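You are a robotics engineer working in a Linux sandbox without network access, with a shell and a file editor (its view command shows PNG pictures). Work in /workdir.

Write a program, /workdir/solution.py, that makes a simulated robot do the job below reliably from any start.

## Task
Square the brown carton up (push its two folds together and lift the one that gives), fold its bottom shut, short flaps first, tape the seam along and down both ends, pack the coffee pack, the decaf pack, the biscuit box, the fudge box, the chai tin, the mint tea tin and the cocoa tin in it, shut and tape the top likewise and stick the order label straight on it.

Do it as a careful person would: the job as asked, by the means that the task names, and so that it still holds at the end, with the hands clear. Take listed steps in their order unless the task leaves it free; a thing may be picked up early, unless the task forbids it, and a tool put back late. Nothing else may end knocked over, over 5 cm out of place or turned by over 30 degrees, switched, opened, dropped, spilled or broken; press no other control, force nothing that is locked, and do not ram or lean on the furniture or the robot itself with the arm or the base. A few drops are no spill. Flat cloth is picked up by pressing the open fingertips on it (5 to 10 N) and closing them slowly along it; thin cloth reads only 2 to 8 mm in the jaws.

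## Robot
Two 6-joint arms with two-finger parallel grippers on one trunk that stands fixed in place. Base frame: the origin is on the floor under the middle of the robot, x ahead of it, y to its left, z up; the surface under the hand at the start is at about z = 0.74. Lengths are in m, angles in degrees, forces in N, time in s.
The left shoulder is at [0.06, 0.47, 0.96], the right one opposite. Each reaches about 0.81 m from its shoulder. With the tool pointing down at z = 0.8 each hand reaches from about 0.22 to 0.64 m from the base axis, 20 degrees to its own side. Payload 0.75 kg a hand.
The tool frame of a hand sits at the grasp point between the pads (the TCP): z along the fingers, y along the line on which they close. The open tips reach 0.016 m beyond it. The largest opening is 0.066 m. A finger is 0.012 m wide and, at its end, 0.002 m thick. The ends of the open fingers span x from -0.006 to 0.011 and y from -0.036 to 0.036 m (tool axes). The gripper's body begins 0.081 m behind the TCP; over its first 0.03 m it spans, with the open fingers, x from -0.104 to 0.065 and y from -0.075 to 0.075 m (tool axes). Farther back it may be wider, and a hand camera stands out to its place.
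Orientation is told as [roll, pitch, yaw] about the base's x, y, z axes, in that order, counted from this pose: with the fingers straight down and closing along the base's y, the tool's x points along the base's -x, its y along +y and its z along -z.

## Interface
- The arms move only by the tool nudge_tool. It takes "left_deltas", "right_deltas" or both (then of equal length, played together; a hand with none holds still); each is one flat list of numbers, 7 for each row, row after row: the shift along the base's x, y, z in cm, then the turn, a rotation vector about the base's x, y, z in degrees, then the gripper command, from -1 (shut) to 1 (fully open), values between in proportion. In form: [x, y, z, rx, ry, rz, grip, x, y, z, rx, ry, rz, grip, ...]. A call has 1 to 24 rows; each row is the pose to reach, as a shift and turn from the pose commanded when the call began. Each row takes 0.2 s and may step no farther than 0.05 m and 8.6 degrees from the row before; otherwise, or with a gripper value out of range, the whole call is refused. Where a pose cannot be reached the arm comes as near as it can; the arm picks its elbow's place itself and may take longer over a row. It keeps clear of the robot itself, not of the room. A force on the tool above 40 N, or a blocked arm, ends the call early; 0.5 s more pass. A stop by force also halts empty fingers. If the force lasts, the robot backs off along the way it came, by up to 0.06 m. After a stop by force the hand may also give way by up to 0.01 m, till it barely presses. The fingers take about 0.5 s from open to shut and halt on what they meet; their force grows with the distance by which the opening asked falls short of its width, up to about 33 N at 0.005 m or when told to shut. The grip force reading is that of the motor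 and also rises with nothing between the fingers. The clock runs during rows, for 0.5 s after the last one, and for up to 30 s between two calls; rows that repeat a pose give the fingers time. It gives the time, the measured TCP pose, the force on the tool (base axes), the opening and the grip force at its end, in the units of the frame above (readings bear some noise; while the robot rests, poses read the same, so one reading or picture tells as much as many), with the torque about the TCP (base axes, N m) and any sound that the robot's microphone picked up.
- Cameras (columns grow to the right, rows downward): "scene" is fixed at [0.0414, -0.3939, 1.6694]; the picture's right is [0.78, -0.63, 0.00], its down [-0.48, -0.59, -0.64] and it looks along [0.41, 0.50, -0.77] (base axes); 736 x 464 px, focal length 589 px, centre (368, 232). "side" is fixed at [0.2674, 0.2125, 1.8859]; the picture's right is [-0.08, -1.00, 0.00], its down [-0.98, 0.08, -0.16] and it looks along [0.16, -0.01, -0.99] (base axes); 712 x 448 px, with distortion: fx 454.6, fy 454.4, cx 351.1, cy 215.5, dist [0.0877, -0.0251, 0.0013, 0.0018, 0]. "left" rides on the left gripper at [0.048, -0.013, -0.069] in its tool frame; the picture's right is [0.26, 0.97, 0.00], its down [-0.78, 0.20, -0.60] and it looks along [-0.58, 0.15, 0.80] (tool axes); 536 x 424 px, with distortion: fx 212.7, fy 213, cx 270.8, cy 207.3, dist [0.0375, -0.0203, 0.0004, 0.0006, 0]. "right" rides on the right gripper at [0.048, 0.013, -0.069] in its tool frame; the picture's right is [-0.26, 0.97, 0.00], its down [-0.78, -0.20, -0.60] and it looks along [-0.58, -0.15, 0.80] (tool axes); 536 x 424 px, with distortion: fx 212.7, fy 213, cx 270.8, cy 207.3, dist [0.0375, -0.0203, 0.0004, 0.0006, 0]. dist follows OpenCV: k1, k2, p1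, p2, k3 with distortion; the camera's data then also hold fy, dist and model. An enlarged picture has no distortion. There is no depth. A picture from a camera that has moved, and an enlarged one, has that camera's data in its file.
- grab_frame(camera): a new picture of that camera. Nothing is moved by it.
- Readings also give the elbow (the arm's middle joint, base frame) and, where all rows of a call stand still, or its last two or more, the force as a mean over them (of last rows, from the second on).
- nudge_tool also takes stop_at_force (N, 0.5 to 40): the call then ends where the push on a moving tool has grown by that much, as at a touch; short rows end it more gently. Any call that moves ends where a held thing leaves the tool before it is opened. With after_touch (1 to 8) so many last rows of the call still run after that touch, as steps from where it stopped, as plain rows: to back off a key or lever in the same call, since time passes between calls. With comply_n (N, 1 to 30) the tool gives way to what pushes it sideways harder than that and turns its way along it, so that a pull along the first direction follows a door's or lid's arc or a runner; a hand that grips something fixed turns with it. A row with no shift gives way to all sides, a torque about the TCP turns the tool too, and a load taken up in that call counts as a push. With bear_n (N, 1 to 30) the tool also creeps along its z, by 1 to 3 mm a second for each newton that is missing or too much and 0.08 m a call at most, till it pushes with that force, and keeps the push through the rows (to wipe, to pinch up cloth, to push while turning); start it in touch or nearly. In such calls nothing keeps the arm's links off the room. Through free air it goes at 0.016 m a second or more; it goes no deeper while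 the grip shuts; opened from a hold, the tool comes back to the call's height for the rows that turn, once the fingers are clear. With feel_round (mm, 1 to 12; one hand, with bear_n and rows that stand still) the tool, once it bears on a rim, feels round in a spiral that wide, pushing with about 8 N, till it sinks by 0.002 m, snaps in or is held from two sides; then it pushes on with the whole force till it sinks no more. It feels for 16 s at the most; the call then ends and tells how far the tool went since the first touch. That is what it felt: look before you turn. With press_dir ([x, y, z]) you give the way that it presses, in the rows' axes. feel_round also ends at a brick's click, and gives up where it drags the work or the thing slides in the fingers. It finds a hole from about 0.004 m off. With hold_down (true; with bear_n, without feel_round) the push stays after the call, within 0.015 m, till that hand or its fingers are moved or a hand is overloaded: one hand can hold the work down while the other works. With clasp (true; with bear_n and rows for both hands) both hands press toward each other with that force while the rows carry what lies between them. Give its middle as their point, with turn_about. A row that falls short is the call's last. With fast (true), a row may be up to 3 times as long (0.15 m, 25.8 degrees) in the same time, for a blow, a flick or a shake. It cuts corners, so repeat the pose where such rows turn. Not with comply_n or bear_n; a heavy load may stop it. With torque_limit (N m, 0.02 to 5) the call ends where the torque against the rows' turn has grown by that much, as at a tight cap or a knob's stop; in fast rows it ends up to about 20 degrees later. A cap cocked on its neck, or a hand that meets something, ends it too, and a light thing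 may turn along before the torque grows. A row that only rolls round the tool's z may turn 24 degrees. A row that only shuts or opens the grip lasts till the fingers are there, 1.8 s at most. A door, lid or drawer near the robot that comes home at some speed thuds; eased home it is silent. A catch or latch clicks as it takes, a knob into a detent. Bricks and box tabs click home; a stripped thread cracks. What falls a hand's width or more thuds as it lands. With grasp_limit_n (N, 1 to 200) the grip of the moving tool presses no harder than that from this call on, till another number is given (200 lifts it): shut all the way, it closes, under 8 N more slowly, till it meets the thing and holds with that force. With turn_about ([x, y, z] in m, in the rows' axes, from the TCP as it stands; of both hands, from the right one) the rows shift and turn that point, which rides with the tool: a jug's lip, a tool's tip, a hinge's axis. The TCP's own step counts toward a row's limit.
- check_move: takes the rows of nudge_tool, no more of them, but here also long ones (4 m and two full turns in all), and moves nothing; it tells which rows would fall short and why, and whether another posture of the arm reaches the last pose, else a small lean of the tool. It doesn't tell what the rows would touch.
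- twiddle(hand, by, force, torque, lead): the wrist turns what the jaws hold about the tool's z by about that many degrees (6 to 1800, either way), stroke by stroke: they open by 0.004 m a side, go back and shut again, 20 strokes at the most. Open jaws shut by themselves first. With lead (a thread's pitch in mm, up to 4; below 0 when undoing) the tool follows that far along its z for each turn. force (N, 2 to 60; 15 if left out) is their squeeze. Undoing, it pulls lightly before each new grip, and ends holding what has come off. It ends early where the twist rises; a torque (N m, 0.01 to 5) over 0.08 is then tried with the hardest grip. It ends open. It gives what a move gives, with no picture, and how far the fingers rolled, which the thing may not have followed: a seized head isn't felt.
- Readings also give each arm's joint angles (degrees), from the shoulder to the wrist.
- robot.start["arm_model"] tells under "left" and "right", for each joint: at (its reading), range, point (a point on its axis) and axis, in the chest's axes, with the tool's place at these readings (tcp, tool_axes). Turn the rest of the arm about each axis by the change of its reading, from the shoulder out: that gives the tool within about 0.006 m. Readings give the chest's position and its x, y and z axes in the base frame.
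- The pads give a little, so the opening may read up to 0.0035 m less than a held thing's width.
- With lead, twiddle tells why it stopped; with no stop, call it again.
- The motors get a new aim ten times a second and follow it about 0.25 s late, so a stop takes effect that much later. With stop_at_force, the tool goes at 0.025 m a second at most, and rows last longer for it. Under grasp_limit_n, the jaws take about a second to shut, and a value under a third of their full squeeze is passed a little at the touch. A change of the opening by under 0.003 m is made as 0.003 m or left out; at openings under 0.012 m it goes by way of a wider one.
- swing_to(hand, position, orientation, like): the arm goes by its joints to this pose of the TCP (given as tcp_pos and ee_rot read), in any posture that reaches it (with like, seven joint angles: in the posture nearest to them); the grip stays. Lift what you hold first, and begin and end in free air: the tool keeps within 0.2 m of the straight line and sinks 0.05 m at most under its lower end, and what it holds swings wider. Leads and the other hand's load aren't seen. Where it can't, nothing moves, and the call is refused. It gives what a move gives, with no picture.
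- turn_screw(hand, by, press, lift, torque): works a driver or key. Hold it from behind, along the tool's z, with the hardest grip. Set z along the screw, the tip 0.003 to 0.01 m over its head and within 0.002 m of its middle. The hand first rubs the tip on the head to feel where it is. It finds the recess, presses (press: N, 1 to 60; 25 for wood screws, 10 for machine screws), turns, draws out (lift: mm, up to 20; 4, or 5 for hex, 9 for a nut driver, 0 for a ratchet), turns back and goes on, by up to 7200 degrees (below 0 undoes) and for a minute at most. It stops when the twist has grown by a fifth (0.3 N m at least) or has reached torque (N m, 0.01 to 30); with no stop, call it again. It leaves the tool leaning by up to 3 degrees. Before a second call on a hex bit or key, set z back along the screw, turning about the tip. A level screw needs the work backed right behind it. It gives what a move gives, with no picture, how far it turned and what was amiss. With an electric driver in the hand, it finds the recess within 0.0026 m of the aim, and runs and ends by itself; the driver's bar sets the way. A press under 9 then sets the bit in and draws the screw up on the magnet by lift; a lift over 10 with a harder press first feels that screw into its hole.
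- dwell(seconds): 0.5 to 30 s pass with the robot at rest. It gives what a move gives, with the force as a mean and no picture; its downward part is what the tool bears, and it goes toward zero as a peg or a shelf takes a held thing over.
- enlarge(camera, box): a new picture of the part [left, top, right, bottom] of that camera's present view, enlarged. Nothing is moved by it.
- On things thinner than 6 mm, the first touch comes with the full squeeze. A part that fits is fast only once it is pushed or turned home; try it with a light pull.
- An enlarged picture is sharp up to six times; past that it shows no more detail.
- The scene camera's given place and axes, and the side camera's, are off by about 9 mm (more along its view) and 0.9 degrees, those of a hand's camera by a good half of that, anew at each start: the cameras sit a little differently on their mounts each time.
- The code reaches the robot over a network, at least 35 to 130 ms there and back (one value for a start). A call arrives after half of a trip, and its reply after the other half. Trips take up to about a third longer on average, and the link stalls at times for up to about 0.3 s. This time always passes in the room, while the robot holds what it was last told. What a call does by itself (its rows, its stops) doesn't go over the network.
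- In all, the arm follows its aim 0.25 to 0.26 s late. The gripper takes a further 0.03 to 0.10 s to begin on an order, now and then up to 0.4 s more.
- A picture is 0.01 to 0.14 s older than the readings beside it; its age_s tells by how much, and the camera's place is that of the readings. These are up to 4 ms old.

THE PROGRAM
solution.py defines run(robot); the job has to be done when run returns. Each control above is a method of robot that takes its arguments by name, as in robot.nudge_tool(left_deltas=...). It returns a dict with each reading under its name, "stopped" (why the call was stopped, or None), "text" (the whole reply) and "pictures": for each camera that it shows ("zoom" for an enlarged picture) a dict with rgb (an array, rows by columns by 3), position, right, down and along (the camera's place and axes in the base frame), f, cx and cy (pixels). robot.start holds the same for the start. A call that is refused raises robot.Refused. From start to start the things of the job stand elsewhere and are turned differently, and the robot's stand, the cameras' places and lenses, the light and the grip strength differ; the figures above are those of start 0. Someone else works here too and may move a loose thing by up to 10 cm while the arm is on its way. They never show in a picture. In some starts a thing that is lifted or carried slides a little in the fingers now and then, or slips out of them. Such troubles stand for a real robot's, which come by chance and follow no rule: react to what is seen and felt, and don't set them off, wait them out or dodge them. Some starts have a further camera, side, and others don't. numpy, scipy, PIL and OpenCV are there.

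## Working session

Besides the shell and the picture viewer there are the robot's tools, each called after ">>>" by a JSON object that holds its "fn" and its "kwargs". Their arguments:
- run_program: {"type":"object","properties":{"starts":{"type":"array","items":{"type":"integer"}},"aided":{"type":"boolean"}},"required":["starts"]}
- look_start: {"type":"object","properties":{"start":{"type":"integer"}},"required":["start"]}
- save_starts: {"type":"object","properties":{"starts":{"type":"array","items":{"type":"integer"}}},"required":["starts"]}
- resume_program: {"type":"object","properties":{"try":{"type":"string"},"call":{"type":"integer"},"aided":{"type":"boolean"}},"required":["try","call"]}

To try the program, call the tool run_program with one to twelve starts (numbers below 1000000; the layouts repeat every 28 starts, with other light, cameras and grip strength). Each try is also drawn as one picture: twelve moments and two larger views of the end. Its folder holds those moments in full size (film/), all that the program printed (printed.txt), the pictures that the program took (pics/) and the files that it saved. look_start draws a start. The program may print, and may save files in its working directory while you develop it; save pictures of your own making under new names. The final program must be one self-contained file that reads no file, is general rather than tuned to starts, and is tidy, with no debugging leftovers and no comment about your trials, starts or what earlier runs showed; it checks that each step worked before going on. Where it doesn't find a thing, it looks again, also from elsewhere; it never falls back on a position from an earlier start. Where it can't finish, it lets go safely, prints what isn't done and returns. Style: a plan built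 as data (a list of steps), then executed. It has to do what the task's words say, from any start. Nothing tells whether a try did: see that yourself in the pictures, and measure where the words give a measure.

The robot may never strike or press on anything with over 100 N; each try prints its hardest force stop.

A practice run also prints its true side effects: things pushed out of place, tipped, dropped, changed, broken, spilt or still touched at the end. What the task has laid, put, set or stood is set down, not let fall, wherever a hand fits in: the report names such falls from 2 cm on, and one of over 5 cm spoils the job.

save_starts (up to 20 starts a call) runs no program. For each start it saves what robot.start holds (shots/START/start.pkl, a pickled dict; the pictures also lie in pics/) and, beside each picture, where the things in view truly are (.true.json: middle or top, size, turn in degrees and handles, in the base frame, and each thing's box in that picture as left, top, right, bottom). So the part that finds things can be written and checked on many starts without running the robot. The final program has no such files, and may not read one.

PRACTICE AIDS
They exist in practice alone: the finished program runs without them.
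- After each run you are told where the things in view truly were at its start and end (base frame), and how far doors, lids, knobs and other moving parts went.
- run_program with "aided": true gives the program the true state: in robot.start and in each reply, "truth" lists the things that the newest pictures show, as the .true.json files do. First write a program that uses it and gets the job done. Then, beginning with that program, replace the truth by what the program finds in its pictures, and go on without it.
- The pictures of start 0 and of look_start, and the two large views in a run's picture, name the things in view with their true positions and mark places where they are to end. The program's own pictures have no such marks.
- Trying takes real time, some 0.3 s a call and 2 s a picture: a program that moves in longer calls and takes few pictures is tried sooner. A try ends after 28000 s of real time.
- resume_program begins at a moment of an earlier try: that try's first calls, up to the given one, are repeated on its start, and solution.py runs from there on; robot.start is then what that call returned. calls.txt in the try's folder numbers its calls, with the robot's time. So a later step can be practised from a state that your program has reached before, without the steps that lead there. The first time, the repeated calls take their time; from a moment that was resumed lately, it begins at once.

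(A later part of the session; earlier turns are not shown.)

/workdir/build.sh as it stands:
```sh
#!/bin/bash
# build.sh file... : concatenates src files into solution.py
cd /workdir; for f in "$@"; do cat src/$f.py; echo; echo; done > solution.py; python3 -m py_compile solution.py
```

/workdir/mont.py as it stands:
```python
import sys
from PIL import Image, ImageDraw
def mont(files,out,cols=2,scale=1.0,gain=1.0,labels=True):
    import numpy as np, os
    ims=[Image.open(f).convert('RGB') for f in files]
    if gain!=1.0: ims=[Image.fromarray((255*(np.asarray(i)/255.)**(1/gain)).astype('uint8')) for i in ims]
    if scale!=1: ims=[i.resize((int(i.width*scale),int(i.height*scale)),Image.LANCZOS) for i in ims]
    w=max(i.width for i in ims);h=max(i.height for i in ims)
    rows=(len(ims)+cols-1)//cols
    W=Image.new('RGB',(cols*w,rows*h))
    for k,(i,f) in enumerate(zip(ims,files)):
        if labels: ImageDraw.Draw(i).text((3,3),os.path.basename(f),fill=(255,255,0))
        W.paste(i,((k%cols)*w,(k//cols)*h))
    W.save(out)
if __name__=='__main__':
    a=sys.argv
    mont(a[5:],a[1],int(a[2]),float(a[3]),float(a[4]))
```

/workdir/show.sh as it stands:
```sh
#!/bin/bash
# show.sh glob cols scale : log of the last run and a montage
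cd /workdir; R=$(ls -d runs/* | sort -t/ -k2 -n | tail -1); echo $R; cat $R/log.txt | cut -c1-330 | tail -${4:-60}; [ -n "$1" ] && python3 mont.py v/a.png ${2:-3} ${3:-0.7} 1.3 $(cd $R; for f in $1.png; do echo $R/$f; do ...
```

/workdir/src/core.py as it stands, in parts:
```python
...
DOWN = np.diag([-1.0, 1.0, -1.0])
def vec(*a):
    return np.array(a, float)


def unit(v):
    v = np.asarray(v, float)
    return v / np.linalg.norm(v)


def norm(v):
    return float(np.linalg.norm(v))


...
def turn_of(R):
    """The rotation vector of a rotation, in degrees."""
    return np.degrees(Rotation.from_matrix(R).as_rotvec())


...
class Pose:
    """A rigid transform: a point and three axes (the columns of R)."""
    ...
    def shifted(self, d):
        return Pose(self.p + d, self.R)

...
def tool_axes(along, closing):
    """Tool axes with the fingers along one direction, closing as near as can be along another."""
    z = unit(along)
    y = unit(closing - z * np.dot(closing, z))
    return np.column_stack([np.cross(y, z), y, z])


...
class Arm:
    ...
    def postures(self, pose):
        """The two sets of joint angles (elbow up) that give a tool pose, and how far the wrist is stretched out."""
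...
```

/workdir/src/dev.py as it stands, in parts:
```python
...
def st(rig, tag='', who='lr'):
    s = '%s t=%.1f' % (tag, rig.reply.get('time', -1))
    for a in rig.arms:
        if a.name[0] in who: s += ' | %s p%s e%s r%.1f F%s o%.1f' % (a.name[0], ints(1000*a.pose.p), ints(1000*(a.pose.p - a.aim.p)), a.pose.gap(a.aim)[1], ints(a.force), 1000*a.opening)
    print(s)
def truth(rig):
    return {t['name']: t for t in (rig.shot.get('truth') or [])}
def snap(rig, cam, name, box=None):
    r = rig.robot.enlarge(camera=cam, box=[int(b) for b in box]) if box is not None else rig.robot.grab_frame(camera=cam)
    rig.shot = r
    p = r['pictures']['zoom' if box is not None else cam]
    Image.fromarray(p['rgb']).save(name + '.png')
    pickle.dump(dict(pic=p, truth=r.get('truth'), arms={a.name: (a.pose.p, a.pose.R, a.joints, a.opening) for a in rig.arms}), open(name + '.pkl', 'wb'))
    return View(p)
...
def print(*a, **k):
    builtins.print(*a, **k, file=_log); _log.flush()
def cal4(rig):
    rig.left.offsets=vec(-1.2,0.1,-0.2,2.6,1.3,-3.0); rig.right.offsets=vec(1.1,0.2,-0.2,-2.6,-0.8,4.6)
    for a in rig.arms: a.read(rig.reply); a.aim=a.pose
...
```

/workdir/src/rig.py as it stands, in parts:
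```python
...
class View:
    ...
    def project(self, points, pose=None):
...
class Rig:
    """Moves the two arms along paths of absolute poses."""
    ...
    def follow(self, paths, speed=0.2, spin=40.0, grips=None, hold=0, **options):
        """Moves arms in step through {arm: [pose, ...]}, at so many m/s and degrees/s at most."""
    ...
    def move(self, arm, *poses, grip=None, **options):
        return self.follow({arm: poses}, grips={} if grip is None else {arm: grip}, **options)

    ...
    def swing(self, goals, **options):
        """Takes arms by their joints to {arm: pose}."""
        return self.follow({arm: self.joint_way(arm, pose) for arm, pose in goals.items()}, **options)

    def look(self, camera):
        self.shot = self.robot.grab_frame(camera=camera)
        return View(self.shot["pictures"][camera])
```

>>> {"fn": "run_program", "kwargs": {"starts": [4], "aided": true}}

```text
start 4: the program ran to its end; ended at 21 s after 21 calls; force stops 0; side effects: tp carton is still touched; tp biscuits is still touched; picture: runs/013_start4/film.png
truly, at the start (base frame, m): brown carton middle [0.4, -0.085, 0.742], turned -90.0 degrees; coffee pack middle [0.304, 0.172, 0.757], turned -114.0 degrees; brown carton inside top [0.355, -0.085, 0.828], turned -90.0 degrees; decaf pack middle [0.42, 0.333, 0.757], turned 74.0 degrees; biscuit box middle [0.461, 0.151, 0.755], turned 24.0 degrees; fudge box middle [0.603, -0.041, 0.754], turned -148.0 degrees; chai tin middle [0.575, 0.096, 0.758], turned 164.0 degrees; mint tea tin middle [0.5, 0.245, 0.758], turned 106.0 degrees; cocoa tin middle [0.618, 0.211, 0.758], turned 14.0 degrees; order label middle [0.645, -0.47, 0.815], turned -90.0 degrees; brown carton left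 bottom flap middle [0.31, -0.05, 0.749], turned to 0.0 degrees (shut 90.0, open 0.0); brown carton front bottom flap middle [0.306, -0.085, 0.742], turned to 0.0 degrees (shut 90.0, open 0.0); brown carton left wall middle [0.4, -0.05, 0.749], turned to 2.0 degrees (shut 90.0, open 0.0); brown carton back bottom flap middle [0.306, -0.255, 0.752], turned to 0.0 degrees (shut 90.0, open 0.0); brown carton back wall middle [0.4, -0.255, 0.752], turned to 178.0 degrees (shut 90.0, open 0.0); brown carton left top flap middle [0.49, -0.05, 0.749], turned to 0.0 degrees (shut 90.0, open 0.0)
truly, at the end (base frame, m): brown carton middle [0.42, -0.062, 0.743], turned -92.0 degrees; coffee pack middle [0.304, 0.172, 0.757], turned -114.0 degrees; brown carton inside top [0.376, -0.061, 0.83], turned -92.0 degrees; decaf pack middle [0.42, 0.333, 0.757], turned 74.0 degrees; biscuit box middle [0.481, 0.152, 0.755], turned 29.0 degrees; fudge box middle [0.603, -0.041, 0.754], turned -148.0 degrees; chai tin middle [0.575, 0.096, 0.758], turned 164.0 degrees; mint tea tin middle [0.5, 0.245, 0.758], turned 106.0 degrees; cocoa tin middle [0.618, 0.211, 0.758], turned 14.0 degrees; order label middle [0.645, -0.47, 0.815], turned -90.0 degrees; brown carton left wall middle [0.421, -0.027, 0.75], turned to 2.0 degrees (shut 90.0, open 0.0); brown carton right wall middle [0.414, -0.267, 0.744], turned to 2.0 degrees (shut 90.0, open 0.0); brown carton left bottom flap middle [0.331, -0.024, 0.75], turned to 0.2 degrees (shut 90.0, open 0.0); brown carton right bottom flap middle [0.324, -0.264, 0.744], turned to 0.2 degrees (shut 90.0, open 0.0); brown carton back wall middle [0.415, -0.231, 0.751], turned to 178.0 degrees (shut 90.0, open 0.0); brown carton left top flap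 middle [0.511, -0.029, 0.75], turned to 0.0 degrees (shut 90.0, open 0.0)
truly, parts that move: brown carton left bottom flap turns from 90 (shut) to 0 (open) degrees: 0 at the start, 0 to 0.2 on the way, 0.2 at the end; brown carton front bottom flap turns from 90 (shut) to 0 (open) degrees: 0 at the start, 0 to 0 on the way, 0 at the end; brown carton left wall turns from 90 (shut) to 0 (open) degrees: 2 at the start, 2 to 2 on the way, 2 at the end; brown carton back bottom flap turns from 90 (shut) to 0 (open) degrees: 0 at the start, 0 to 0 on the way, 0 at the end; brown carton back wall turns from 90 (shut) to 0 (open) degrees: 178 at the start, 178 to 178 on the way, 178 at the end; brown carton left top flap turns from 90 (shut) to 0 (open) degrees: 0 at the start, 0 to 0 on the way, 0 at the end; brown carton right wall turns from 90 (shut) to 0 (open) degrees: 2 at the start, 2 to 2 on the way, 2 at the end; brown carton right bottom flap turns from 90 (shut) to 0 (open) degrees: -0 at the start, -0 to 0.2 on the way, 0.2 at the end
```

```bash
cd /workdir; ./show.sh 'a?' 3 0.7
```

```text
runs/013_start4
 t=4.0 | l p(390,58,763) e(-5,5,1) r0.4 F(-3,4,3) o0.0 | r p(392,-388,775) e(-3,1,8) r0.9 F(2,0,2) o0.0
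 t=5.3 | l p(394,55,749) e(-1,3,8) r1.1 F(-10,14,18) o0.0 | r p(391,-389,759) e(-4,0,7) r0.9 F(-1,0,3) o0.0
 t=6.5 | l p(399,57,749) e(4,5,9) r2.0 F(-4,6,12) o0.0 | r p(390,-372,758) e(-5,-12,5) r1.8 F(-5,-6,4) o0.0
    box ([0.405, -0.076, 0.743], -91.0, 0) {'right wall': 2.0, 'left wall': 2.0, 'back wall': 178.0}
 t=8.2 | l p(400,57,749) e(5,5,9) r2.2 F(-4,8,12) o0.0 | r p(387,-371,763) e(-8,-11,-4) r2.0 F(-1,-6,-6) o0.0
    box ([0.405, -0.076, 0.744], -91.0, 1) {'right wall': 2.0, 'left wall': 2.0, 'back wall': 178.0}
None
 t=11.6 | l p(406,63,749) e(11,10,9) r2.4 F(-3,11,15) o0.0 | r p(393,-365,774) e(0,0,0) r0.0 F(-3,-14,-1) o0.0
    box ([0.412, -0.07, 0.747], -91.0, 2) {'right wall': 2.0, 'left wall': 2.0, 'back wall': 178.0}
None
 t=15.3 | l p(409,65,749) e(14,13,9) r2.8 F(-3,14,16) o0.0 | r p(396,-362,780) e(0,0,0) r0.0 F(-3,-22,-2) o0.0
    box ([0.414, -0.067, 0.749], -91.0, 3) {'right wall': 2.0, 'left wall': 2.0, 'back wall': 178.0}
None
 t=19.0 | l p(413,69,749) e(18,17,9) r3.3 F(-5,17,18) o0.0 | r p(400,-357,787) e(0,0,0) r0.0 F(-4,-26,0) o0.0
    box ([0.419, -0.063, 0.751], -91.0, 4) {'right wall': 2.0, 'left wall': 2.0, 'back wall': 178.0}
  >> t=20.9 stopped in row 5 (right hand): the arm was blocked; the commanded pose is now the measured one
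stopped in row 5 (right hand): the arm was blocked; the commanded pose is now the measured one
 t=20.9 | l p(415,72,749) e(0,0,0) r0.0 F(-2,3,3) o0.0 | r p(402,-354,792) e(0,0,0) r0.0 F(1,-1,0) o0.0
    box ([0.42, -0.062, 0.743], -92.0, 1) {'left wall': 2.0, 'right wall': 2.0, 'back wall': 178.0}
```

View /workdir/v/a.png

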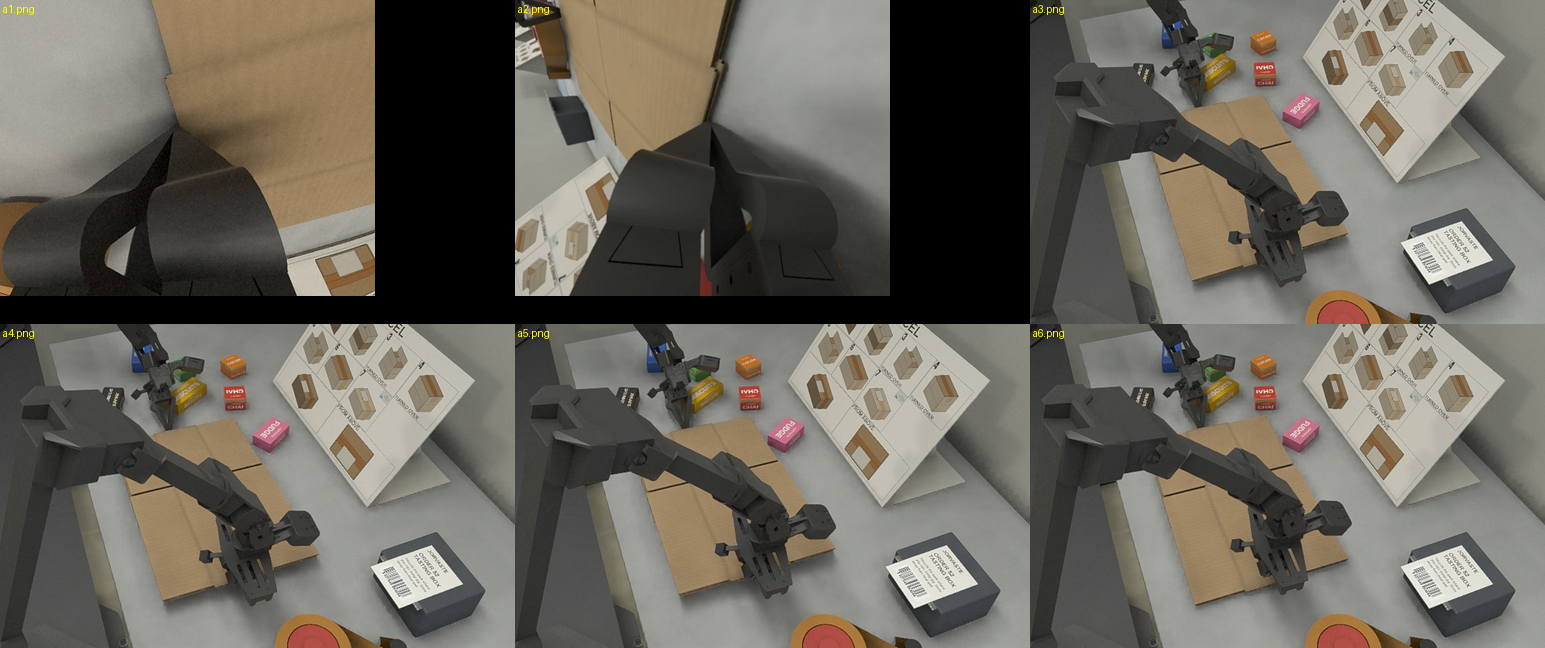

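```bash
cd /workdir; cat >> src/dev.py <<'EOF'
def ang(rig, cam='right'):
    if cam: rig.look(cam)
    T=truth(rig); c=T.get('brown carton')
    print('    box', c and (c['centre'], c['yaw'], c['tilt']), ' '.join(sorted('%s=%.1f'%(k.replace('brown carton ','').replace(' bottom flap','B').replace(' top flap','T').replace(' wall','W'),t['now']) for k,t in T.items() if 'now' in t)))
def hz(rig, cam, name, at, half):
    v=rig.look(cam); c=v.project(at)[0]
    return snap(rig,cam,name,[max(0,c[0]-half*1.25),max(0,c[1]-half),min(536,c[0]+half*1.25),min(424,c[1]+half)])
EOF
cat > src/exp.py <<'EOF'
def run(robot):
    rig = Rig(robot); L, R = rig.arms; cal4(rig)
    # right hand looks at the front edge of the flaps from the robot's side
    d=unit(vec(1,0,-0.8))
    for k,(y,t) in enumerate(((-0.135,0),(-0.375,0))):
        P=Pose(vec(0.25,y,0.775),tool_axes(unit(vec(0.25,0,-1)),Y))
        rig.swing({R:P},grips={R:1}); st(rig)
        snap(rig,'right',f'a{2*k}'); hz(rig,'right',f'a{2*k+1}',vec(0.265,y,0.748),45)
    P=Pose(vec(0.30,-0.135,0.775),tool_axes(unit(vec(-0.3,0,-1)),Y))
    rig.swing({R:P},grips={R:1}); st(rig)
    snap(rig,'right','a4'); hz(rig,'right','a5',vec(0.34,-0.135,0.748),60)
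EOF
./build.sh core rig dev exp
```

```text
(no output)
```

>>> {"fn": "run_program", "kwargs": {"starts": [4], "aided": true}}

```text
start 4: the program ran to its end; ended at 10 s after 12 calls; force stops 0; side effects: none; picture: runs/014_start4/film.png
truly, at the start (base frame, m): brown carton middle [0.4, -0.085, 0.742], turned -90.0 degrees; coffee pack middle [0.304, 0.172, 0.757], turned -114.0 degrees; brown carton inside top [0.355, -0.085, 0.828], turned -90.0 degrees; decaf pack middle [0.42, 0.333, 0.757], turned 74.0 degrees; biscuit box middle [0.461, 0.151, 0.755], turned 24.0 degrees; fudge box middle [0.603, -0.041, 0.754], turned -148.0 degrees; chai tin middle [0.575, 0.096, 0.758], turned 164.0 degrees; mint tea tin middle [0.5, 0.245, 0.758], turned 106.0 degrees; cocoa tin middle [0.618, 0.211, 0.758], turned 14.0 degrees; order label middle [0.645, -0.47, 0.815], turned -90.0 degrees; brown carton left bottom flap middle [0.31, -0.05, 0.749], turned to 0.0 degrees (shut 90.0, open 0.0); brown carton front bottom flap middle [0.306, -0.085, 0.742], turned to 0.0 degrees (shut 90.0, open 0.0); brown carton left wall middle [0.4, -0.05, 0.749], turned to 2.0 degrees (shut 90.0, open 0.0); brown carton back bottom flap middle [0.306, -0.255, 0.752], turned to 0.0 degrees (shut 90.0, open 0.0); brown carton back wall middle [0.4, -0.255, 0.752], turned to 178.0 degrees (shut 90.0, open 0.0); brown carton left top flap middle [0.49, -0.05, 0.749], turned to 0.0 degrees (shut 90.0, open 0.0)
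truly, at the end (base frame, m): brown carton middle [0.4, -0.085, 0.742], turned -90.0 degrees; coffee pack middle [0.304, 0.172, 0.757], turned -114.0 degrees; brown carton inside top [0.355, -0.085, 0.828], turned -90.0 degrees; decaf pack middle [0.42, 0.333, 0.757], turned 74.0 degrees; biscuit box middle [0.461, 0.151, 0.755], turned 24.0 degrees; fudge box middle [0.603, -0.041, 0.754], turned -148.0 degrees; chai tin middle [0.575, 0.096, 0.758], turned 164.0 degrees; mint tea tin middle [0.5, 0.245, 0.758], turned 106.0 degrees; cocoa tin middle [0.618, 0.211, 0.758], turned 14.0 degrees; order label middle [0.645, -0.47, 0.815], turned -90.0 degrees; brown carton front bottom flap middle [0.306, -0.085, 0.742], turned to 0.0 degrees (shut 90.0, open 0.0); brown carton left bottom flap middle [0.31, -0.05, 0.749], turned to 0.0 degrees (shut 90.0, open 0.0); brown carton back bottom flap middle [0.306, -0.255, 0.752], turned to 0.0 degrees (shut 90.0, open 0.0); brown carton left wall middle [0.4, -0.05, 0.749], turned to 2.0 degrees (shut 90.0, open 0.0); brown carton right bottom flap middle [0.31, -0.29, 0.745], turned to -0.0 degrees (shut 90.0, open 0.0); brown carton back wall middle [0.4, -0.255, 0.752], turned to 178.0 degrees (shut 90.0, open 0.0)
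truly, parts that move: brown carton left bottom flap turns from 90 (shut) to 0 (open) degrees: 0 at the start, 0 to 0 on the way, 0 at the end; brown carton front bottom flap turns from 90 (shut) to 0 (open) degrees: 0 at the start, 0 to 0 on the way, 0 at the end; brown carton left wall turns from 90 (shut) to 0 (open) degrees: 2 at the start, 2 to 2 on the way, 2 at the end; brown carton back bottom flap turns from 90 (shut) to 0 (open) degrees: 0 at the start, 0 to 0 on the way, 0 at the end; brown carton back wall turns from 90 (shut) to 0 (open) degrees: 178 at the start, 178 to 178 on the way, 178 at the end; brown carton left top flap turns from 90 (shut) to 0 (open) degrees: 0 at the start, 0 to 0 on the way, 0 at the end; brown carton right bottom flap turns from 90 (shut) to 0 (open) degrees: -0 at the start, -0 to -0 on the way, -0 at the end; brown carton right wall turns from 90 (shut) to 0 (open) degrees: 2 at the start, 2 to 2 on the way, 2 at the end
```

```bash
cd /workdir; ./show.sh 'a?' 3 0.8
```

```text
runs/014_start4
 t=2.8 | l p(372,185,1002) e(0,0,0) r0.1 F(0,0,-1) o66.0 | r p(251,-135,781) e(1,0,6) r0.9 F(1,1,2) o66.0
 t=5.9 | l p(372,185,1002) e(0,0,0) r0.1 F(0,0,-1) o66.0 | r p(248,-376,780) e(-2,-1,5) r0.6 F(3,3,-3) o66.0
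 t=9.7 | l p(372,185,1002) e(0,0,0) r0.1 F(1,0,-1) o66.0 | r p(297,-139,778) e(-3,-4,3) r0.8 F(-4,-5,1) o66.0
```

View /workdir/v/a.png

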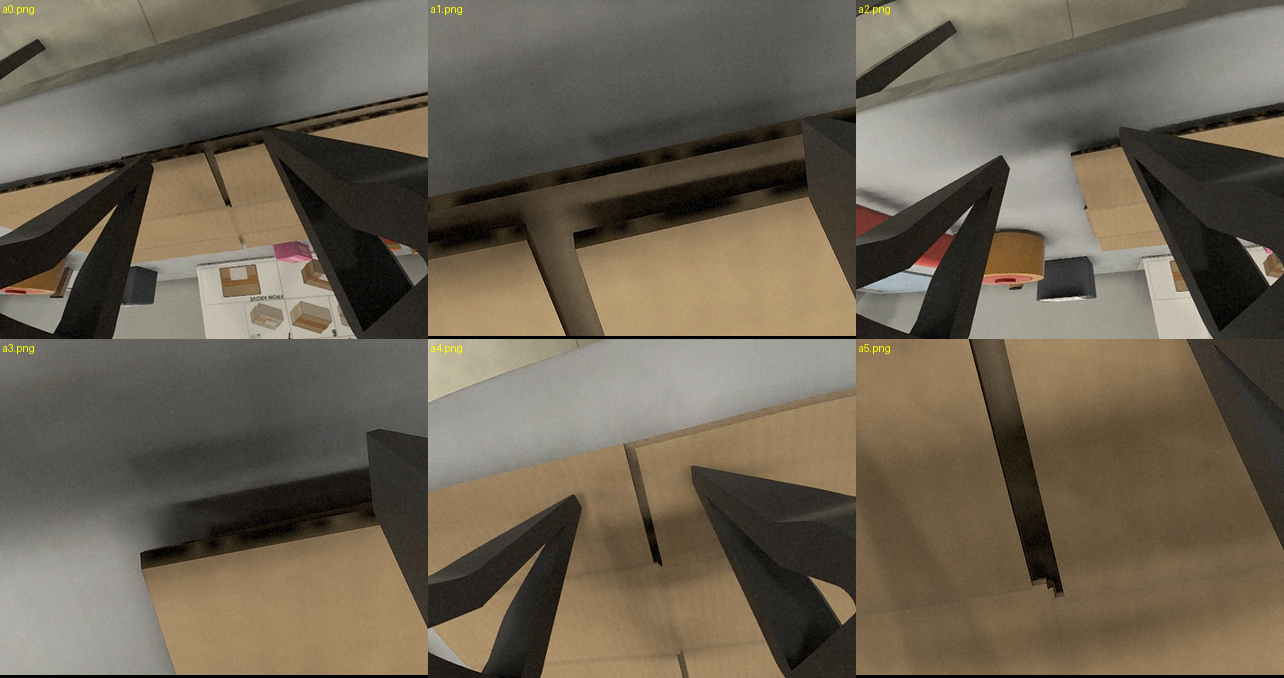

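```bash
cd /workdir; cat >> src/dev.py <<'EOF'
def settle(rig, arm, pose, n=4, tol=0.0012):
    for i in range(n):
        e = pose.p - arm.pose.p
        if norm(e) < tol: break
        rig.move(arm, arm.aim.shifted(e))
def tip(p, d, closing):
    d = unit(d); return Pose(np.array(p) - 0.016 * d, tool_axes(d, closing))
EOF
cat > src/exp.py <<'EOF'
def run(robot):
    rig = Rig(robot); L, R = rig.arms; cal4(rig)
    dl=vec(math.sin(math.radians(38)),-0.15,-math.cos(math.radians(38)))
    for c in (X,-X):
        print(L.postures(tip(vec(0.255,-0.10,0.745),dl,c))[0][0])
    PL=tip(vec(0.254,-0.10,0.7445),dl,X)
    dr=vec(0,math.sin(math.radians(18)),-math.cos(math.radians(18)))
    PR=tip(vec(0.395,-0.387,0.741),dr,Y)
    rig.swing({L:PL.shifted(0.1*Z),R:PR.shifted(0.12*Z)},grips={R:-1,L:-1})
    rig.follow({L:[PL.shifted(0.01*Z)],R:[PR.shifted(0.01*Z)]}); st(rig)
    settle(rig,L,PL); st(rig); hz(rig,'left','a0',L.pose@vec(0,0,0.016),60)
    PL=PL.shifted(0.016*X); rig.move(L,L.aim.shifted(0.016*X),speed=0.03); st(rig); settle(rig,L,PL); st(rig); hz(rig,'left','a1',L.pose@vec(0,0,0.016),60)
    rig.follow({L:[L.aim.shifted(-0.012*Z)],R:[PR.shifted(-0.004*Z)]},speed=0.05); st(rig); hz(rig,'left','a2',L.pose@vec(0,0,0.016),60); ang(rig,None)
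    rig.follow({R:[R.aim.shifted(0.026*Y)]},speed=0.05); st(rig); ang(rig)
    B=[200,130,620,464]
    P0=R.aim
    for i,th in enumerate((10,20,30)):
        rig.move(R,P0.shifted(0.17*vec(0,1-math.cos(math.radians(th)),math.sin(math.radians(th)))),speed=0.05); st(rig); snap(rig,'scene',f'a{i+3}',B); ang(rig)
EOF
./build.sh core rig dev exp
```

```text
(no output)
```

>>> {"fn": "run_program", "kwargs": {"starts": [4], "aided": true}}

```text
start 4: the program ran to its end; ended at 23 s after 29 calls; force stops 0; side effects: none; picture: runs/015_start4/film.png
truly, at the start (base frame, m): brown carton middle [0.4, -0.085, 0.742], turned -90.0 degrees; coffee pack middle [0.304, 0.172, 0.757], turned -114.0 degrees; brown carton inside top [0.355, -0.085, 0.828], turned -90.0 degrees; decaf pack middle [0.42, 0.333, 0.757], turned 74.0 degrees; biscuit box middle [0.461, 0.151, 0.755], turned 24.0 degrees; fudge box middle [0.603, -0.041, 0.754], turned -148.0 degrees; chai tin middle [0.575, 0.096, 0.758], turned 164.0 degrees; mint tea tin middle [0.5, 0.245, 0.758], turned 106.0 degrees; cocoa tin middle [0.618, 0.211, 0.758], turned 14.0 degrees; order label middle [0.645, -0.47, 0.815], turned -90.0 degrees; brown carton left bottom flap middle [0.31, -0.05, 0.749], turned to 0.0 degrees (shut 90.0, open 0.0); brown carton front bottom flap middle [0.306, -0.085, 0.742], turned to 0.0 degrees (shut 90.0, open 0.0); brown carton left wall middle [0.4, -0.05, 0.749], turned to 2.0 degrees (shut 90.0, open 0.0); brown carton back bottom flap middle [0.306, -0.255, 0.752], turned to 0.0 degrees (shut 90.0, open 0.0); brown carton back wall middle [0.4, -0.255, 0.752], turned to 178.0 degrees (shut 90.0, open 0.0); brown carton left top flap middle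 [0.49, -0.05, 0.749], turned to 0.0 degrees (shut 90.0, open 0.0)
truly, at the end (base frame, m): coffee pack middle [0.304, 0.172, 0.757], turned -114.0 degrees; brown carton inside top [0.355, -0.085, 0.828], turned -90.0 degrees; decaf pack middle [0.42, 0.333, 0.757], turned 74.0 degrees; biscuit box middle [0.461, 0.151, 0.755], turned 24.0 degrees; fudge box middle [0.603, -0.041, 0.754], turned -148.0 degrees; chai tin middle [0.575, 0.096, 0.758], turned 164.0 degrees; mint tea tin middle [0.5, 0.245, 0.758], turned 106.0 degrees; cocoa tin middle [0.618, 0.211, 0.758], turned 14.0 degrees; order label middle [0.645, -0.47, 0.815], turned -90.0 degrees; brown carton front bottom flap middle [0.306, -0.085, 0.742], turned to 0.0 degrees (shut 90.0, open 0.0); brown carton left bottom flap middle [0.31, -0.05, 0.749], turned to 0.0 degrees (shut 90.0, open 0.0); brown carton right wall middle [0.4, -0.29, 0.745], turned to 2.0 degrees (shut 90.0, open 0.0); brown carton back wall middle [0.4, -0.255, 0.752], turned to 178.0 degrees (shut 90.0, open 0.0); brown carton right bottom flap middle [0.31, -0.29, 0.745], turned to -0.0 degrees (shut 90.0, open 0.0); brown carton left wall middle [0.4, -0.05, 0.749], turned to 2.0 degrees (shut 90.0, open 0.0); brown carton back bottom flap middle [0.306, -0.255, 0.752], turned to 0.0 degrees (shut 90.0, open 0.0)
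truly, parts that move: brown carton left bottom flap turns from 90 (shut) to 0 (open) degrees: 0 at the start, 0 to 0 on the way, 0 at the end; brown carton front bottom flap turns from 90 (shut) to 0 (open) degrees: 0 at the start, 0 to 0 on the way, 0 at the end; brown carton left wall turns from 90 (shut) to 0 (open) degrees: 2 at the start, 2 to 2 on the way, 2 at the end; brown carton back bottom flap turns from 90 (shut) to 0 (open) degrees: 0 at the start, 0 to 0 on the way, 0 at the end; brown carton back wall turns from 90 (shut) to 0 (open) degrees: 178 at the start, 178 to 178 on the way, 178 at the end; brown carton left top flap turns from 90 (shut) to 0 (open) degrees: 0 at the start, 0 to 0 on the way, 0 at the end; brown carton right wall turns from 90 (shut) to 0 (open) degrees: 2 at the start, 2 to 2 on the way, 2 at the end; brown carton right bottom flap turns from 90 (shut) to 0 (open) degrees: -0 at the start, -0 to -0 on the way, -0 at the end
```

```bash
cd /workdir; ./show.sh 'a?' 3 0.7
```

```text
runs/015_start4
[ 83.2705  57.7307  63.6451 -46.7998  53.6705  24.0699]
[  83.2705   57.7307   63.6451  -46.7998   53.6705 -155.9301]
  >> t=5.7 left hand out of reach, approached as far as the arm can: row 2 (row 2: the arm would meet the robot's body; short by 0.021 m and 0.0 degrees)
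 t=5.7 | l p(242,-96,819) e(0,0,0) r0.0 F(0,1,2) o0.0 | r p(393,-394,813) e(0,0,0) r0.0 F(2,0,3) o0.0
  >> t=6.5 left hand out of reach, approached as far as the arm can: row 1 (row 1: the arm would meet the robot's body; short by 0.032 m and 0.0 degrees)
  >> t=7.4 left hand out of reach, approached as far as the arm can: row 1 (row 1: the arm would meet the robot's body; short by 0.031 m and 0.0 degrees)
  >> t=8.2 left hand out of reach, approached as far as the arm can: row 1 (row 1: the arm would meet the robot's body; short by 0.031 m and 0.0 degrees)
  >> t=9.1 left hand out of reach, approached as far as the arm can: row 1 (row 1: the arm would meet the robot's body; short by 0.03 m and 0.0 degrees)
 t=9.1 | l p(243,-95,818) e(0,0,0) r0.0 F(0,1,3) o0.0 | r p(393,-394,811) e(0,0,0) r0.0 F(1,0,3) o0.0
 t=10.8 | l p(258,-92,816) e(-1,3,-2) r0.5 F(-1,9,2) o0.0 | r p(393,-394,811) e(0,0,0) r0.0 F(0,0,2) o0.0
  >> t=11.7 left hand out of reach, approached as far as the arm can: row 1 (row 1: the arm would meet the robot's body; short by 0.031 m and 0.0 degrees)
  >> t=12.5 left hand out of reach, approached as far as the arm can: row 1 (row 1: the arm would meet the robot's body; short by 0.029 m and 0.0 degrees)
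  >> t=13.4 left hand out of reach, approached as far as the arm can: row 1 (row 1: the arm would meet the robot's body; short by 0.029 m and 0.0 degrees)
  >> t=14.2 left hand out of reach, approached as far as the arm can: row 1 (row 1: the arm would meet the robot's body; short by 0.03 m and 0.0 degrees)
 t=14.2 | l p(258,-93,816) e(0,0,0) r0.0 F(-1,8,2) o0.0 | r p(392,-394,811) e(0,0,0) r0.0 F(0,0,2) o0.0
  >> t=15.7 left hand out of reach, approached as far as the arm can: row 2 (row 2: the arm would meet the robot's body; short by 0.004 m and 0.0 degrees)
 t=15.7 | l p(258,-93,816) e(0,0,0) r0.0 F(-2,8,2) o0.0 | r p(394,-394,792) e(0,0,0) r0.0 F(0,0,3) o0.0
    box ([0.4, -0.085, 0.742], -90.0, 0) backW=178.0 frontB=0.0 leftB=0.0 rightB=-0.0 rightW=2.0
 t=17.3 | l p(258,-93,816) e(0,0,0) r0.1 F(-2,6,2) o0.0 | r p(391,-367,790) e(-3,0,-1) r0.3 F(-2,-1,3) o0.0
    box ([0.4, -0.085, 0.742], -90.0, 0) backW=178.0 frontB=0.0 leftB=0.0 rightB=-0.0 rightT=-0.0 rightW=2.0
 t=18.7 | l p(258,-93,816) e(0,0,0) r0.1 F(-1,5,2) o0.0 | r p(387,-365,810) e(-6,0,-11) r1.3 F(0,0,-5) o0.0
    box None backB=0.0 backW=178.0 frontB=0.0 leftB=0.0 rightB=-0.0 rightT=-0.0 rightW=2.0
 t=20.4 | l p(258,-93,816) e(0,0,0) r0.1 F(-1,5,2) o0.0 | r p(388,-357,839) e(-6,0,-11) r1.4 F(-1,0,-6) o0.0
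    box None backB=0.0 backW=178.0 frontB=0.0 leftB=0.0 rightB=-0.0 rightT=-0.0 rightW=2.0
 t=22.1 | l p(258,-93,816) e(0,0,0) r0.1 F(-2,4,2) o0.0 | r p(389,-346,865) e(-4,-2,-12) r1.5 F(0,0,-4) o0.0
    box None backB=0.0 backW=178.0 frontB=0.0 leftB=0.0 leftW=2.0 rightB=-0.0 rightW=2.0
```

View /workdir/v/a.png

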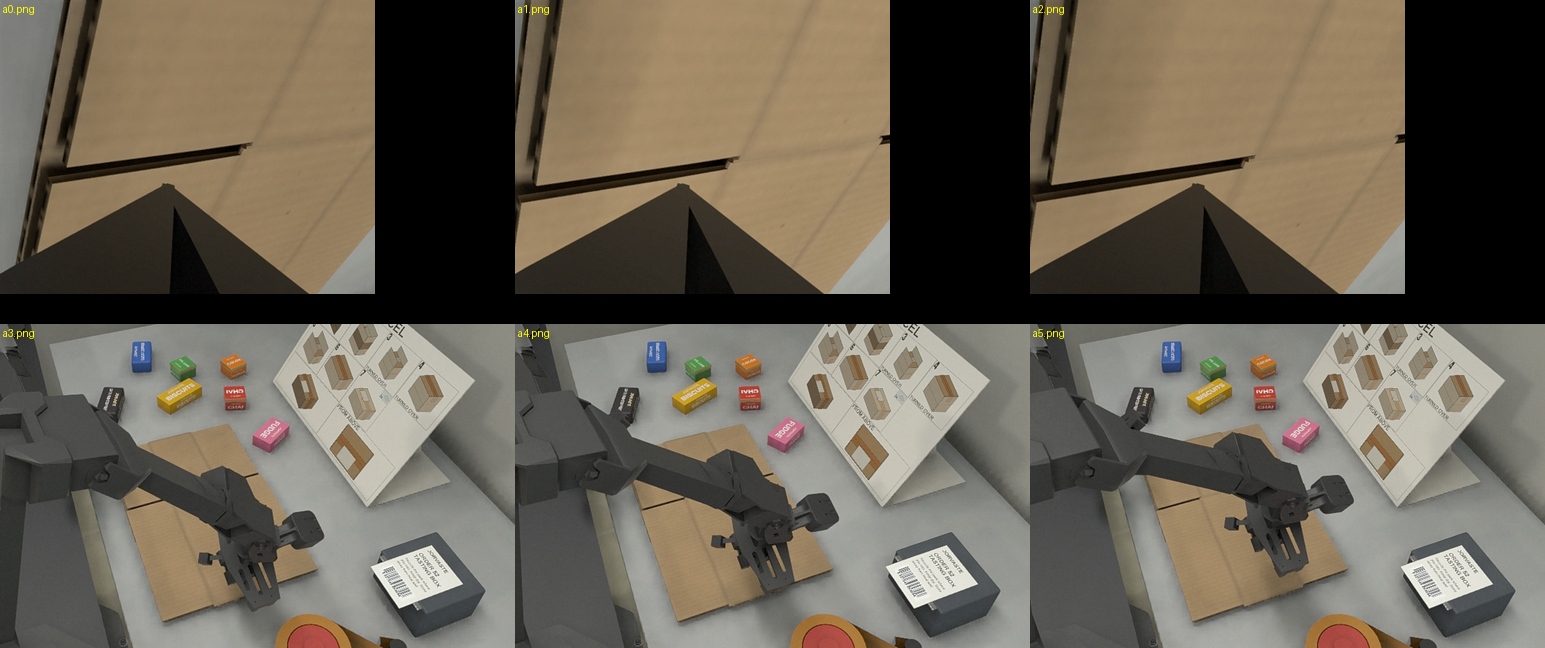

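```bash
cd /workdir; sed -i 's/radians(38)/radians(24)/g; s/for c in (X,-X):/for c in ():/' src/exp.py; ./build.sh core rig dev exp
```

```text
(no output)
```

>>> {"fn": "run_program", "kwargs": {"starts": [4], "aided": true}}

```text
start 4: the program ran to its end; ended at 22 s after 29 calls; force stops 0; side effects: none; picture: runs/016_start4/film.png
truly, at the start (base frame, m): brown carton middle [0.4, -0.085, 0.742], turned -90.0 degrees; coffee pack middle [0.304, 0.172, 0.757], turned -114.0 degrees; brown carton inside top [0.355, -0.085, 0.828], turned -90.0 degrees; decaf pack middle [0.42, 0.333, 0.757], turned 74.0 degrees; biscuit box middle [0.461, 0.151, 0.755], turned 24.0 degrees; fudge box middle [0.603, -0.041, 0.754], turned -148.0 degrees; chai tin middle [0.575, 0.096, 0.758], turned 164.0 degrees; mint tea tin middle [0.5, 0.245, 0.758], turned 106.0 degrees; cocoa tin middle [0.618, 0.211, 0.758], turned 14.0 degrees; order label middle [0.645, -0.47, 0.815], turned -90.0 degrees; brown carton left bottom flap middle [0.31, -0.05, 0.749], turned to 0.0 degrees (shut 90.0, open 0.0); brown carton front bottom flap middle [0.306, -0.085, 0.742], turned to 0.0 degrees (shut 90.0, open 0.0); brown carton left wall middle [0.4, -0.05, 0.749], turned to 2.0 degrees (shut 90.0, open 0.0); brown carton back bottom flap middle [0.306, -0.255, 0.752], turned to 0.0 degrees (shut 90.0, open 0.0); brown carton back wall middle [0.4, -0.255, 0.752], turned to 178.0 degrees (shut 90.0, open 0.0); brown carton left top flap middle [0.49, -0.05, 0.749], turned to 0.0 degrees (shut 90.0, open 0.0)
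truly, at the end (base frame, m): coffee pack middle [0.304, 0.172, 0.757], turned -114.0 degrees; brown carton inside top [0.357, -0.071, 0.828], turned -91.0 degrees; decaf pack middle [0.42, 0.333, 0.757], turned 74.0 degrees; biscuit box middle [0.461, 0.151, 0.755], turned 24.0 degrees; fudge box middle [0.603, -0.041, 0.754], turned -148.0 degrees; chai tin middle [0.575, 0.096, 0.758], turned 164.0 degrees; mint tea tin middle [0.5, 0.245, 0.758], turned 106.0 degrees; cocoa tin middle [0.618, 0.211, 0.758], turned 14.0 degrees; order label middle [0.645, -0.47, 0.815], turned -90.0 degrees; brown carton front bottom flap middle [0.307, -0.07, 0.742], turned to 0.0 degrees (shut 90.0, open 0.0); brown carton left bottom flap middle [0.312, -0.035, 0.749], turned to 0.0 degrees (shut 90.0, open 0.0); brown carton right wall middle [0.399, -0.277, 0.745], turned to 2.0 degrees (shut 90.0, open 0.0); brown carton back wall middle [0.399, -0.241, 0.752], turned to 178.0 degrees (shut 90.0, open 0.0); brown carton right bottom flap middle [0.309, -0.275, 0.745], turned to -0.0 degrees (shut 90.0, open 0.0); brown carton right top flap middle [0.489, -0.277, 0.745], turned to -0.0 degrees (shut 90.0, open 0.0); brown carton back bottom flap middle [0.306, -0.24, 0.752], turned to 0.0 degrees (shut 90.0, open 0.0)
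truly, parts that move: brown carton left bottom flap turns from 90 (shut) to 0 (open) degrees: 0 at the start, 0 to 0 on the way, 0 at the end; brown carton front bottom flap turns from 90 (shut) to 0 (open) degrees: 0 at the start, 0 to 0 on the way, 0 at the end; brown carton left wall turns from 90 (shut) to 0 (open) degrees: 2 at the start, 2 to 2 on the way, 2 at the end; brown carton back bottom flap turns from 90 (shut) to 0 (open) degrees: 0 at the start, 0 to 0 on the way, 0 at the end; brown carton back wall turns from 90 (shut) to 0 (open) degrees: 178 at the start, 178 to 178 on the way, 178 at the end; brown carton left top flap turns from 90 (shut) to 0 (open) degrees: 0 at the start, 0 to 0 on the way, 0 at the end; brown carton right wall turns from 90 (shut) to 0 (open) degrees: 2 at the start, 2 to 2 on the way, 2 at the end; brown carton right bottom flap turns from 90 (shut) to 0 (open) degrees: -0 at the start, -0 to -0 on the way, -0 at the end
```

```bash
cd /workdir; ./show.sh 'a?' 3 0.7
```

```text
runs/016_start4
  >> t=5.8 left hand out of reach, approached as far as the arm can: row 3 (row 3: the arm would meet the robot's body; short by 0.025 m and 0.0 degrees)
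 t=5.8 | l p(247,-93,796) e(0,0,0) r0.0 F(0,2,2) o0.0 | r p(393,-393,775) e(0,0,0) r0.0 F(2,0,3) o0.0
  >> t=6.6 left hand out of reach, approached as far as the arm can: row 1 (row 1: the arm would meet the robot's body; short by 0.038 m and 0.0 degrees)
  >> t=7.5 left hand out of reach, approached as far as the arm can: row 1 (row 1: the arm would meet the robot's body; short by 0.037 m and 0.0 degrees)
  >> t=8.3 left hand out of reach, approached as far as the arm can: row 1 (row 1: the arm would meet the robot's body; short by 0.037 m and 0.0 degrees)
  >> t=9.1 left hand out of reach, approached as far as the arm can: row 1 (row 1: the arm would meet the robot's body; short by 0.036 m and 0.0 degrees)
 t=9.1 | l p(247,-92,795) e(0,0,0) r0.0 F(1,-1,2) o0.0 | r p(393,-393,774) e(0,0,0) r0.0 F(1,0,2) o0.0
  >> t=10.7 left hand out of reach, approached as far as the arm can: row 2 (row 2: the arm would meet the robot's body; short by 0.008 m and 0.0 degrees)
 t=10.7 | l p(247,-93,794) e(0,0,0) r0.0 F(0,2,2) o0.0 | r p(392,-393,773) e(0,0,0) r0.0 F(2,-1,1) o0.0
  >> t=11.6 left hand out of reach, approached as far as the arm can: row 1 (row 1: the arm would meet the robot's body; short by 0.041 m and 0.0 degrees)
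  >> t=12.4 left hand out of reach, approached as far as the arm can: row 1 (row 1: the arm would meet the robot's body; short by 0.038 m and 0.0 degrees)
  >> t=13.2 left hand out of reach, approached as far as the arm can: row 1 (row 1: the arm would meet the robot's body; short by 0.037 m and 0.0 degrees)
  >> t=14.1 left hand out of reach, approached as far as the arm can: row 1 (row 1: the arm would meet the robot's body; short by 0.04 m and 0.0 degrees)
 t=14.1 | l p(247,-92,794) e(0,0,0) r0.0 F(-1,2,1) o0.0 | r p(392,-393,773) e(0,0,0) r0.0 F(-1,0,2) o0.0
  >> t=15.3 left hand out of reach, approached as far as the arm can: row 1 (row 1: the arm would meet the robot's body; short by 0.004 m and 0.0 degrees)
 t=15.3 | l p(247,-92,794) e(0,0,0) r0.0 F(0,3,2) o0.0 | r p(391,-393,766) e(0,0,0) r0.0 F(-2,0,2) o0.0
    box ([0.4, -0.085, 0.742], -90.0, 0) backW=178.0 frontB=0.0 leftB=0.0 rightB=-0.0 rightW=2.0
 t=17.0 | l p(247,-92,794) e(0,0,0) r0.1 F(-1,3,2) o0.0 | r p(390,-369,765) e(-1,-1,-1) r0.2 F(-3,-1,2) o0.0
    box ([0.401, -0.072, 0.742], -90.0, 0) backW=178.0 frontB=0.0 leftB=0.0 rightB=-0.0 rightT=-0.0 rightW=2.0
 t=18.4 | l p(247,-93,793) e(0,0,0) r0.1 F(0,1,2) o0.0 | r p(387,-365,786) e(-4,-1,-10) r1.1 F(-2,0,-6) o0.0
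    box None backB=0.0 backW=178.0 frontB=0.0 leftB=0.0 rightB=-0.0 rightT=-0.0 rightW=2.0
 t=20.1 | l p(247,-93,793) e(0,0,-1) r0.1 F(-1,1,2) o0.0 | r p(388,-357,815) e(-3,0,-10) r1.3 F(-1,0,-4) o0.0
    box None backB=0.0 backW=178.0 frontB=0.0 leftB=0.0 rightB=-0.0 rightT=-0.0 rightW=2.0
 t=21.8 | l p(247,-92,792) e(0,0,-1) r0.1 F(0,1,0) o0.0 | r p(388,-346,841) e(-3,-2,-10) r1.3 F(-1,-1,-5) o0.0
    box None backB=0.0 backW=178.0 frontB=0.0 leftB=0.0 rightB=-0.0 rightT=-0.0 rightW=2.0
```

View /workdir/v/a.png

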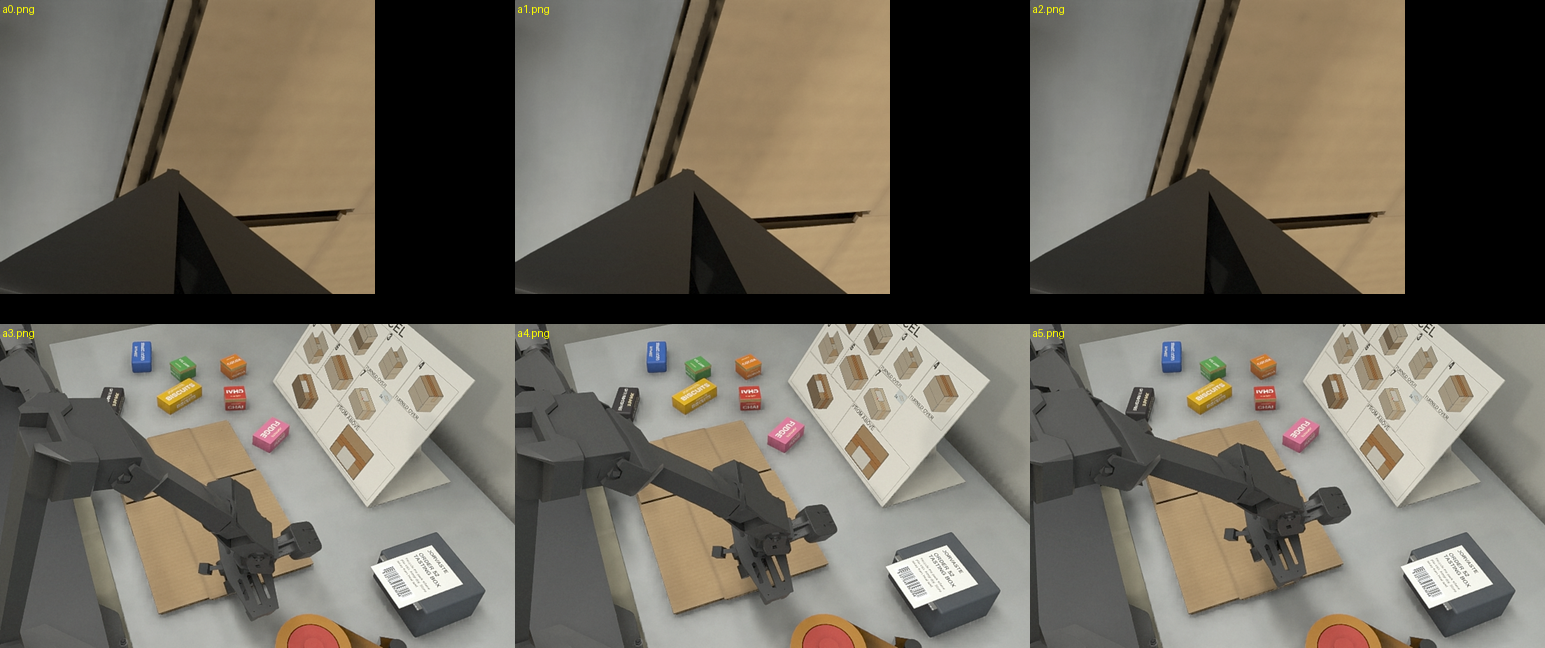

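```bash
cd /workdir; cat > src/exp.py <<'EOF'
import re
def chk(rig, arm, poses):
    nums=[]
    for p in poses: nums+=[*(100*(p.p-arm.told.p)),*turn_of(p.R@arm.told.R.T),arm.grip]
    try: return rig.robot.check_move(**{arm.name+'_deltas':[float(v) for v in nums]})['text']
    except rig.robot.Refused as e: return 'REF '+str(e)
def run(robot):
    rig = Rig(robot); L, R = rig.arms
    rig.swing({R:Pose(vec(0.3,-0.55,0.95),DOWN),L:Pose(vec(0.42,0.1,0.85),DOWN)},grips={L:-1})
    first=True
    for y in (-0.05,0.15):
      for name,tilt,cl in (('v Y',0,Y),('v -Y',0,-Y),('v X',0,X),('24 X',24,X),('45 X',45,X),('45 -Y',45,-Y),('80 X',80,X),('80 -Y',80,-Y)):
        out=[]
        for z in (0.755,0.80,0.85,0.90):
            Rm=tool_axes(vec(math.sin(math.radians(tilt)),0,-math.cos(math.radians(tilt))),cl)
            xs=np.linspace(0.42+tilt*0.001,0.19+tilt*0.001,24)
            t=chk(rig,L,[Pose(vec(x,y,z),Rm) for x in xs])
            if first: print(t); first=False
            m=re.search(r'row (\d+)',t)
            out.append('%s'%(('%.2f%s'%(xs[int(m.group(1))-1],'b' if 'body' in t else '?')) if m else 'ok'))
        print(y,name,out)
EOF
./build.sh core rig dev exp
```

```text
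(no output)
```

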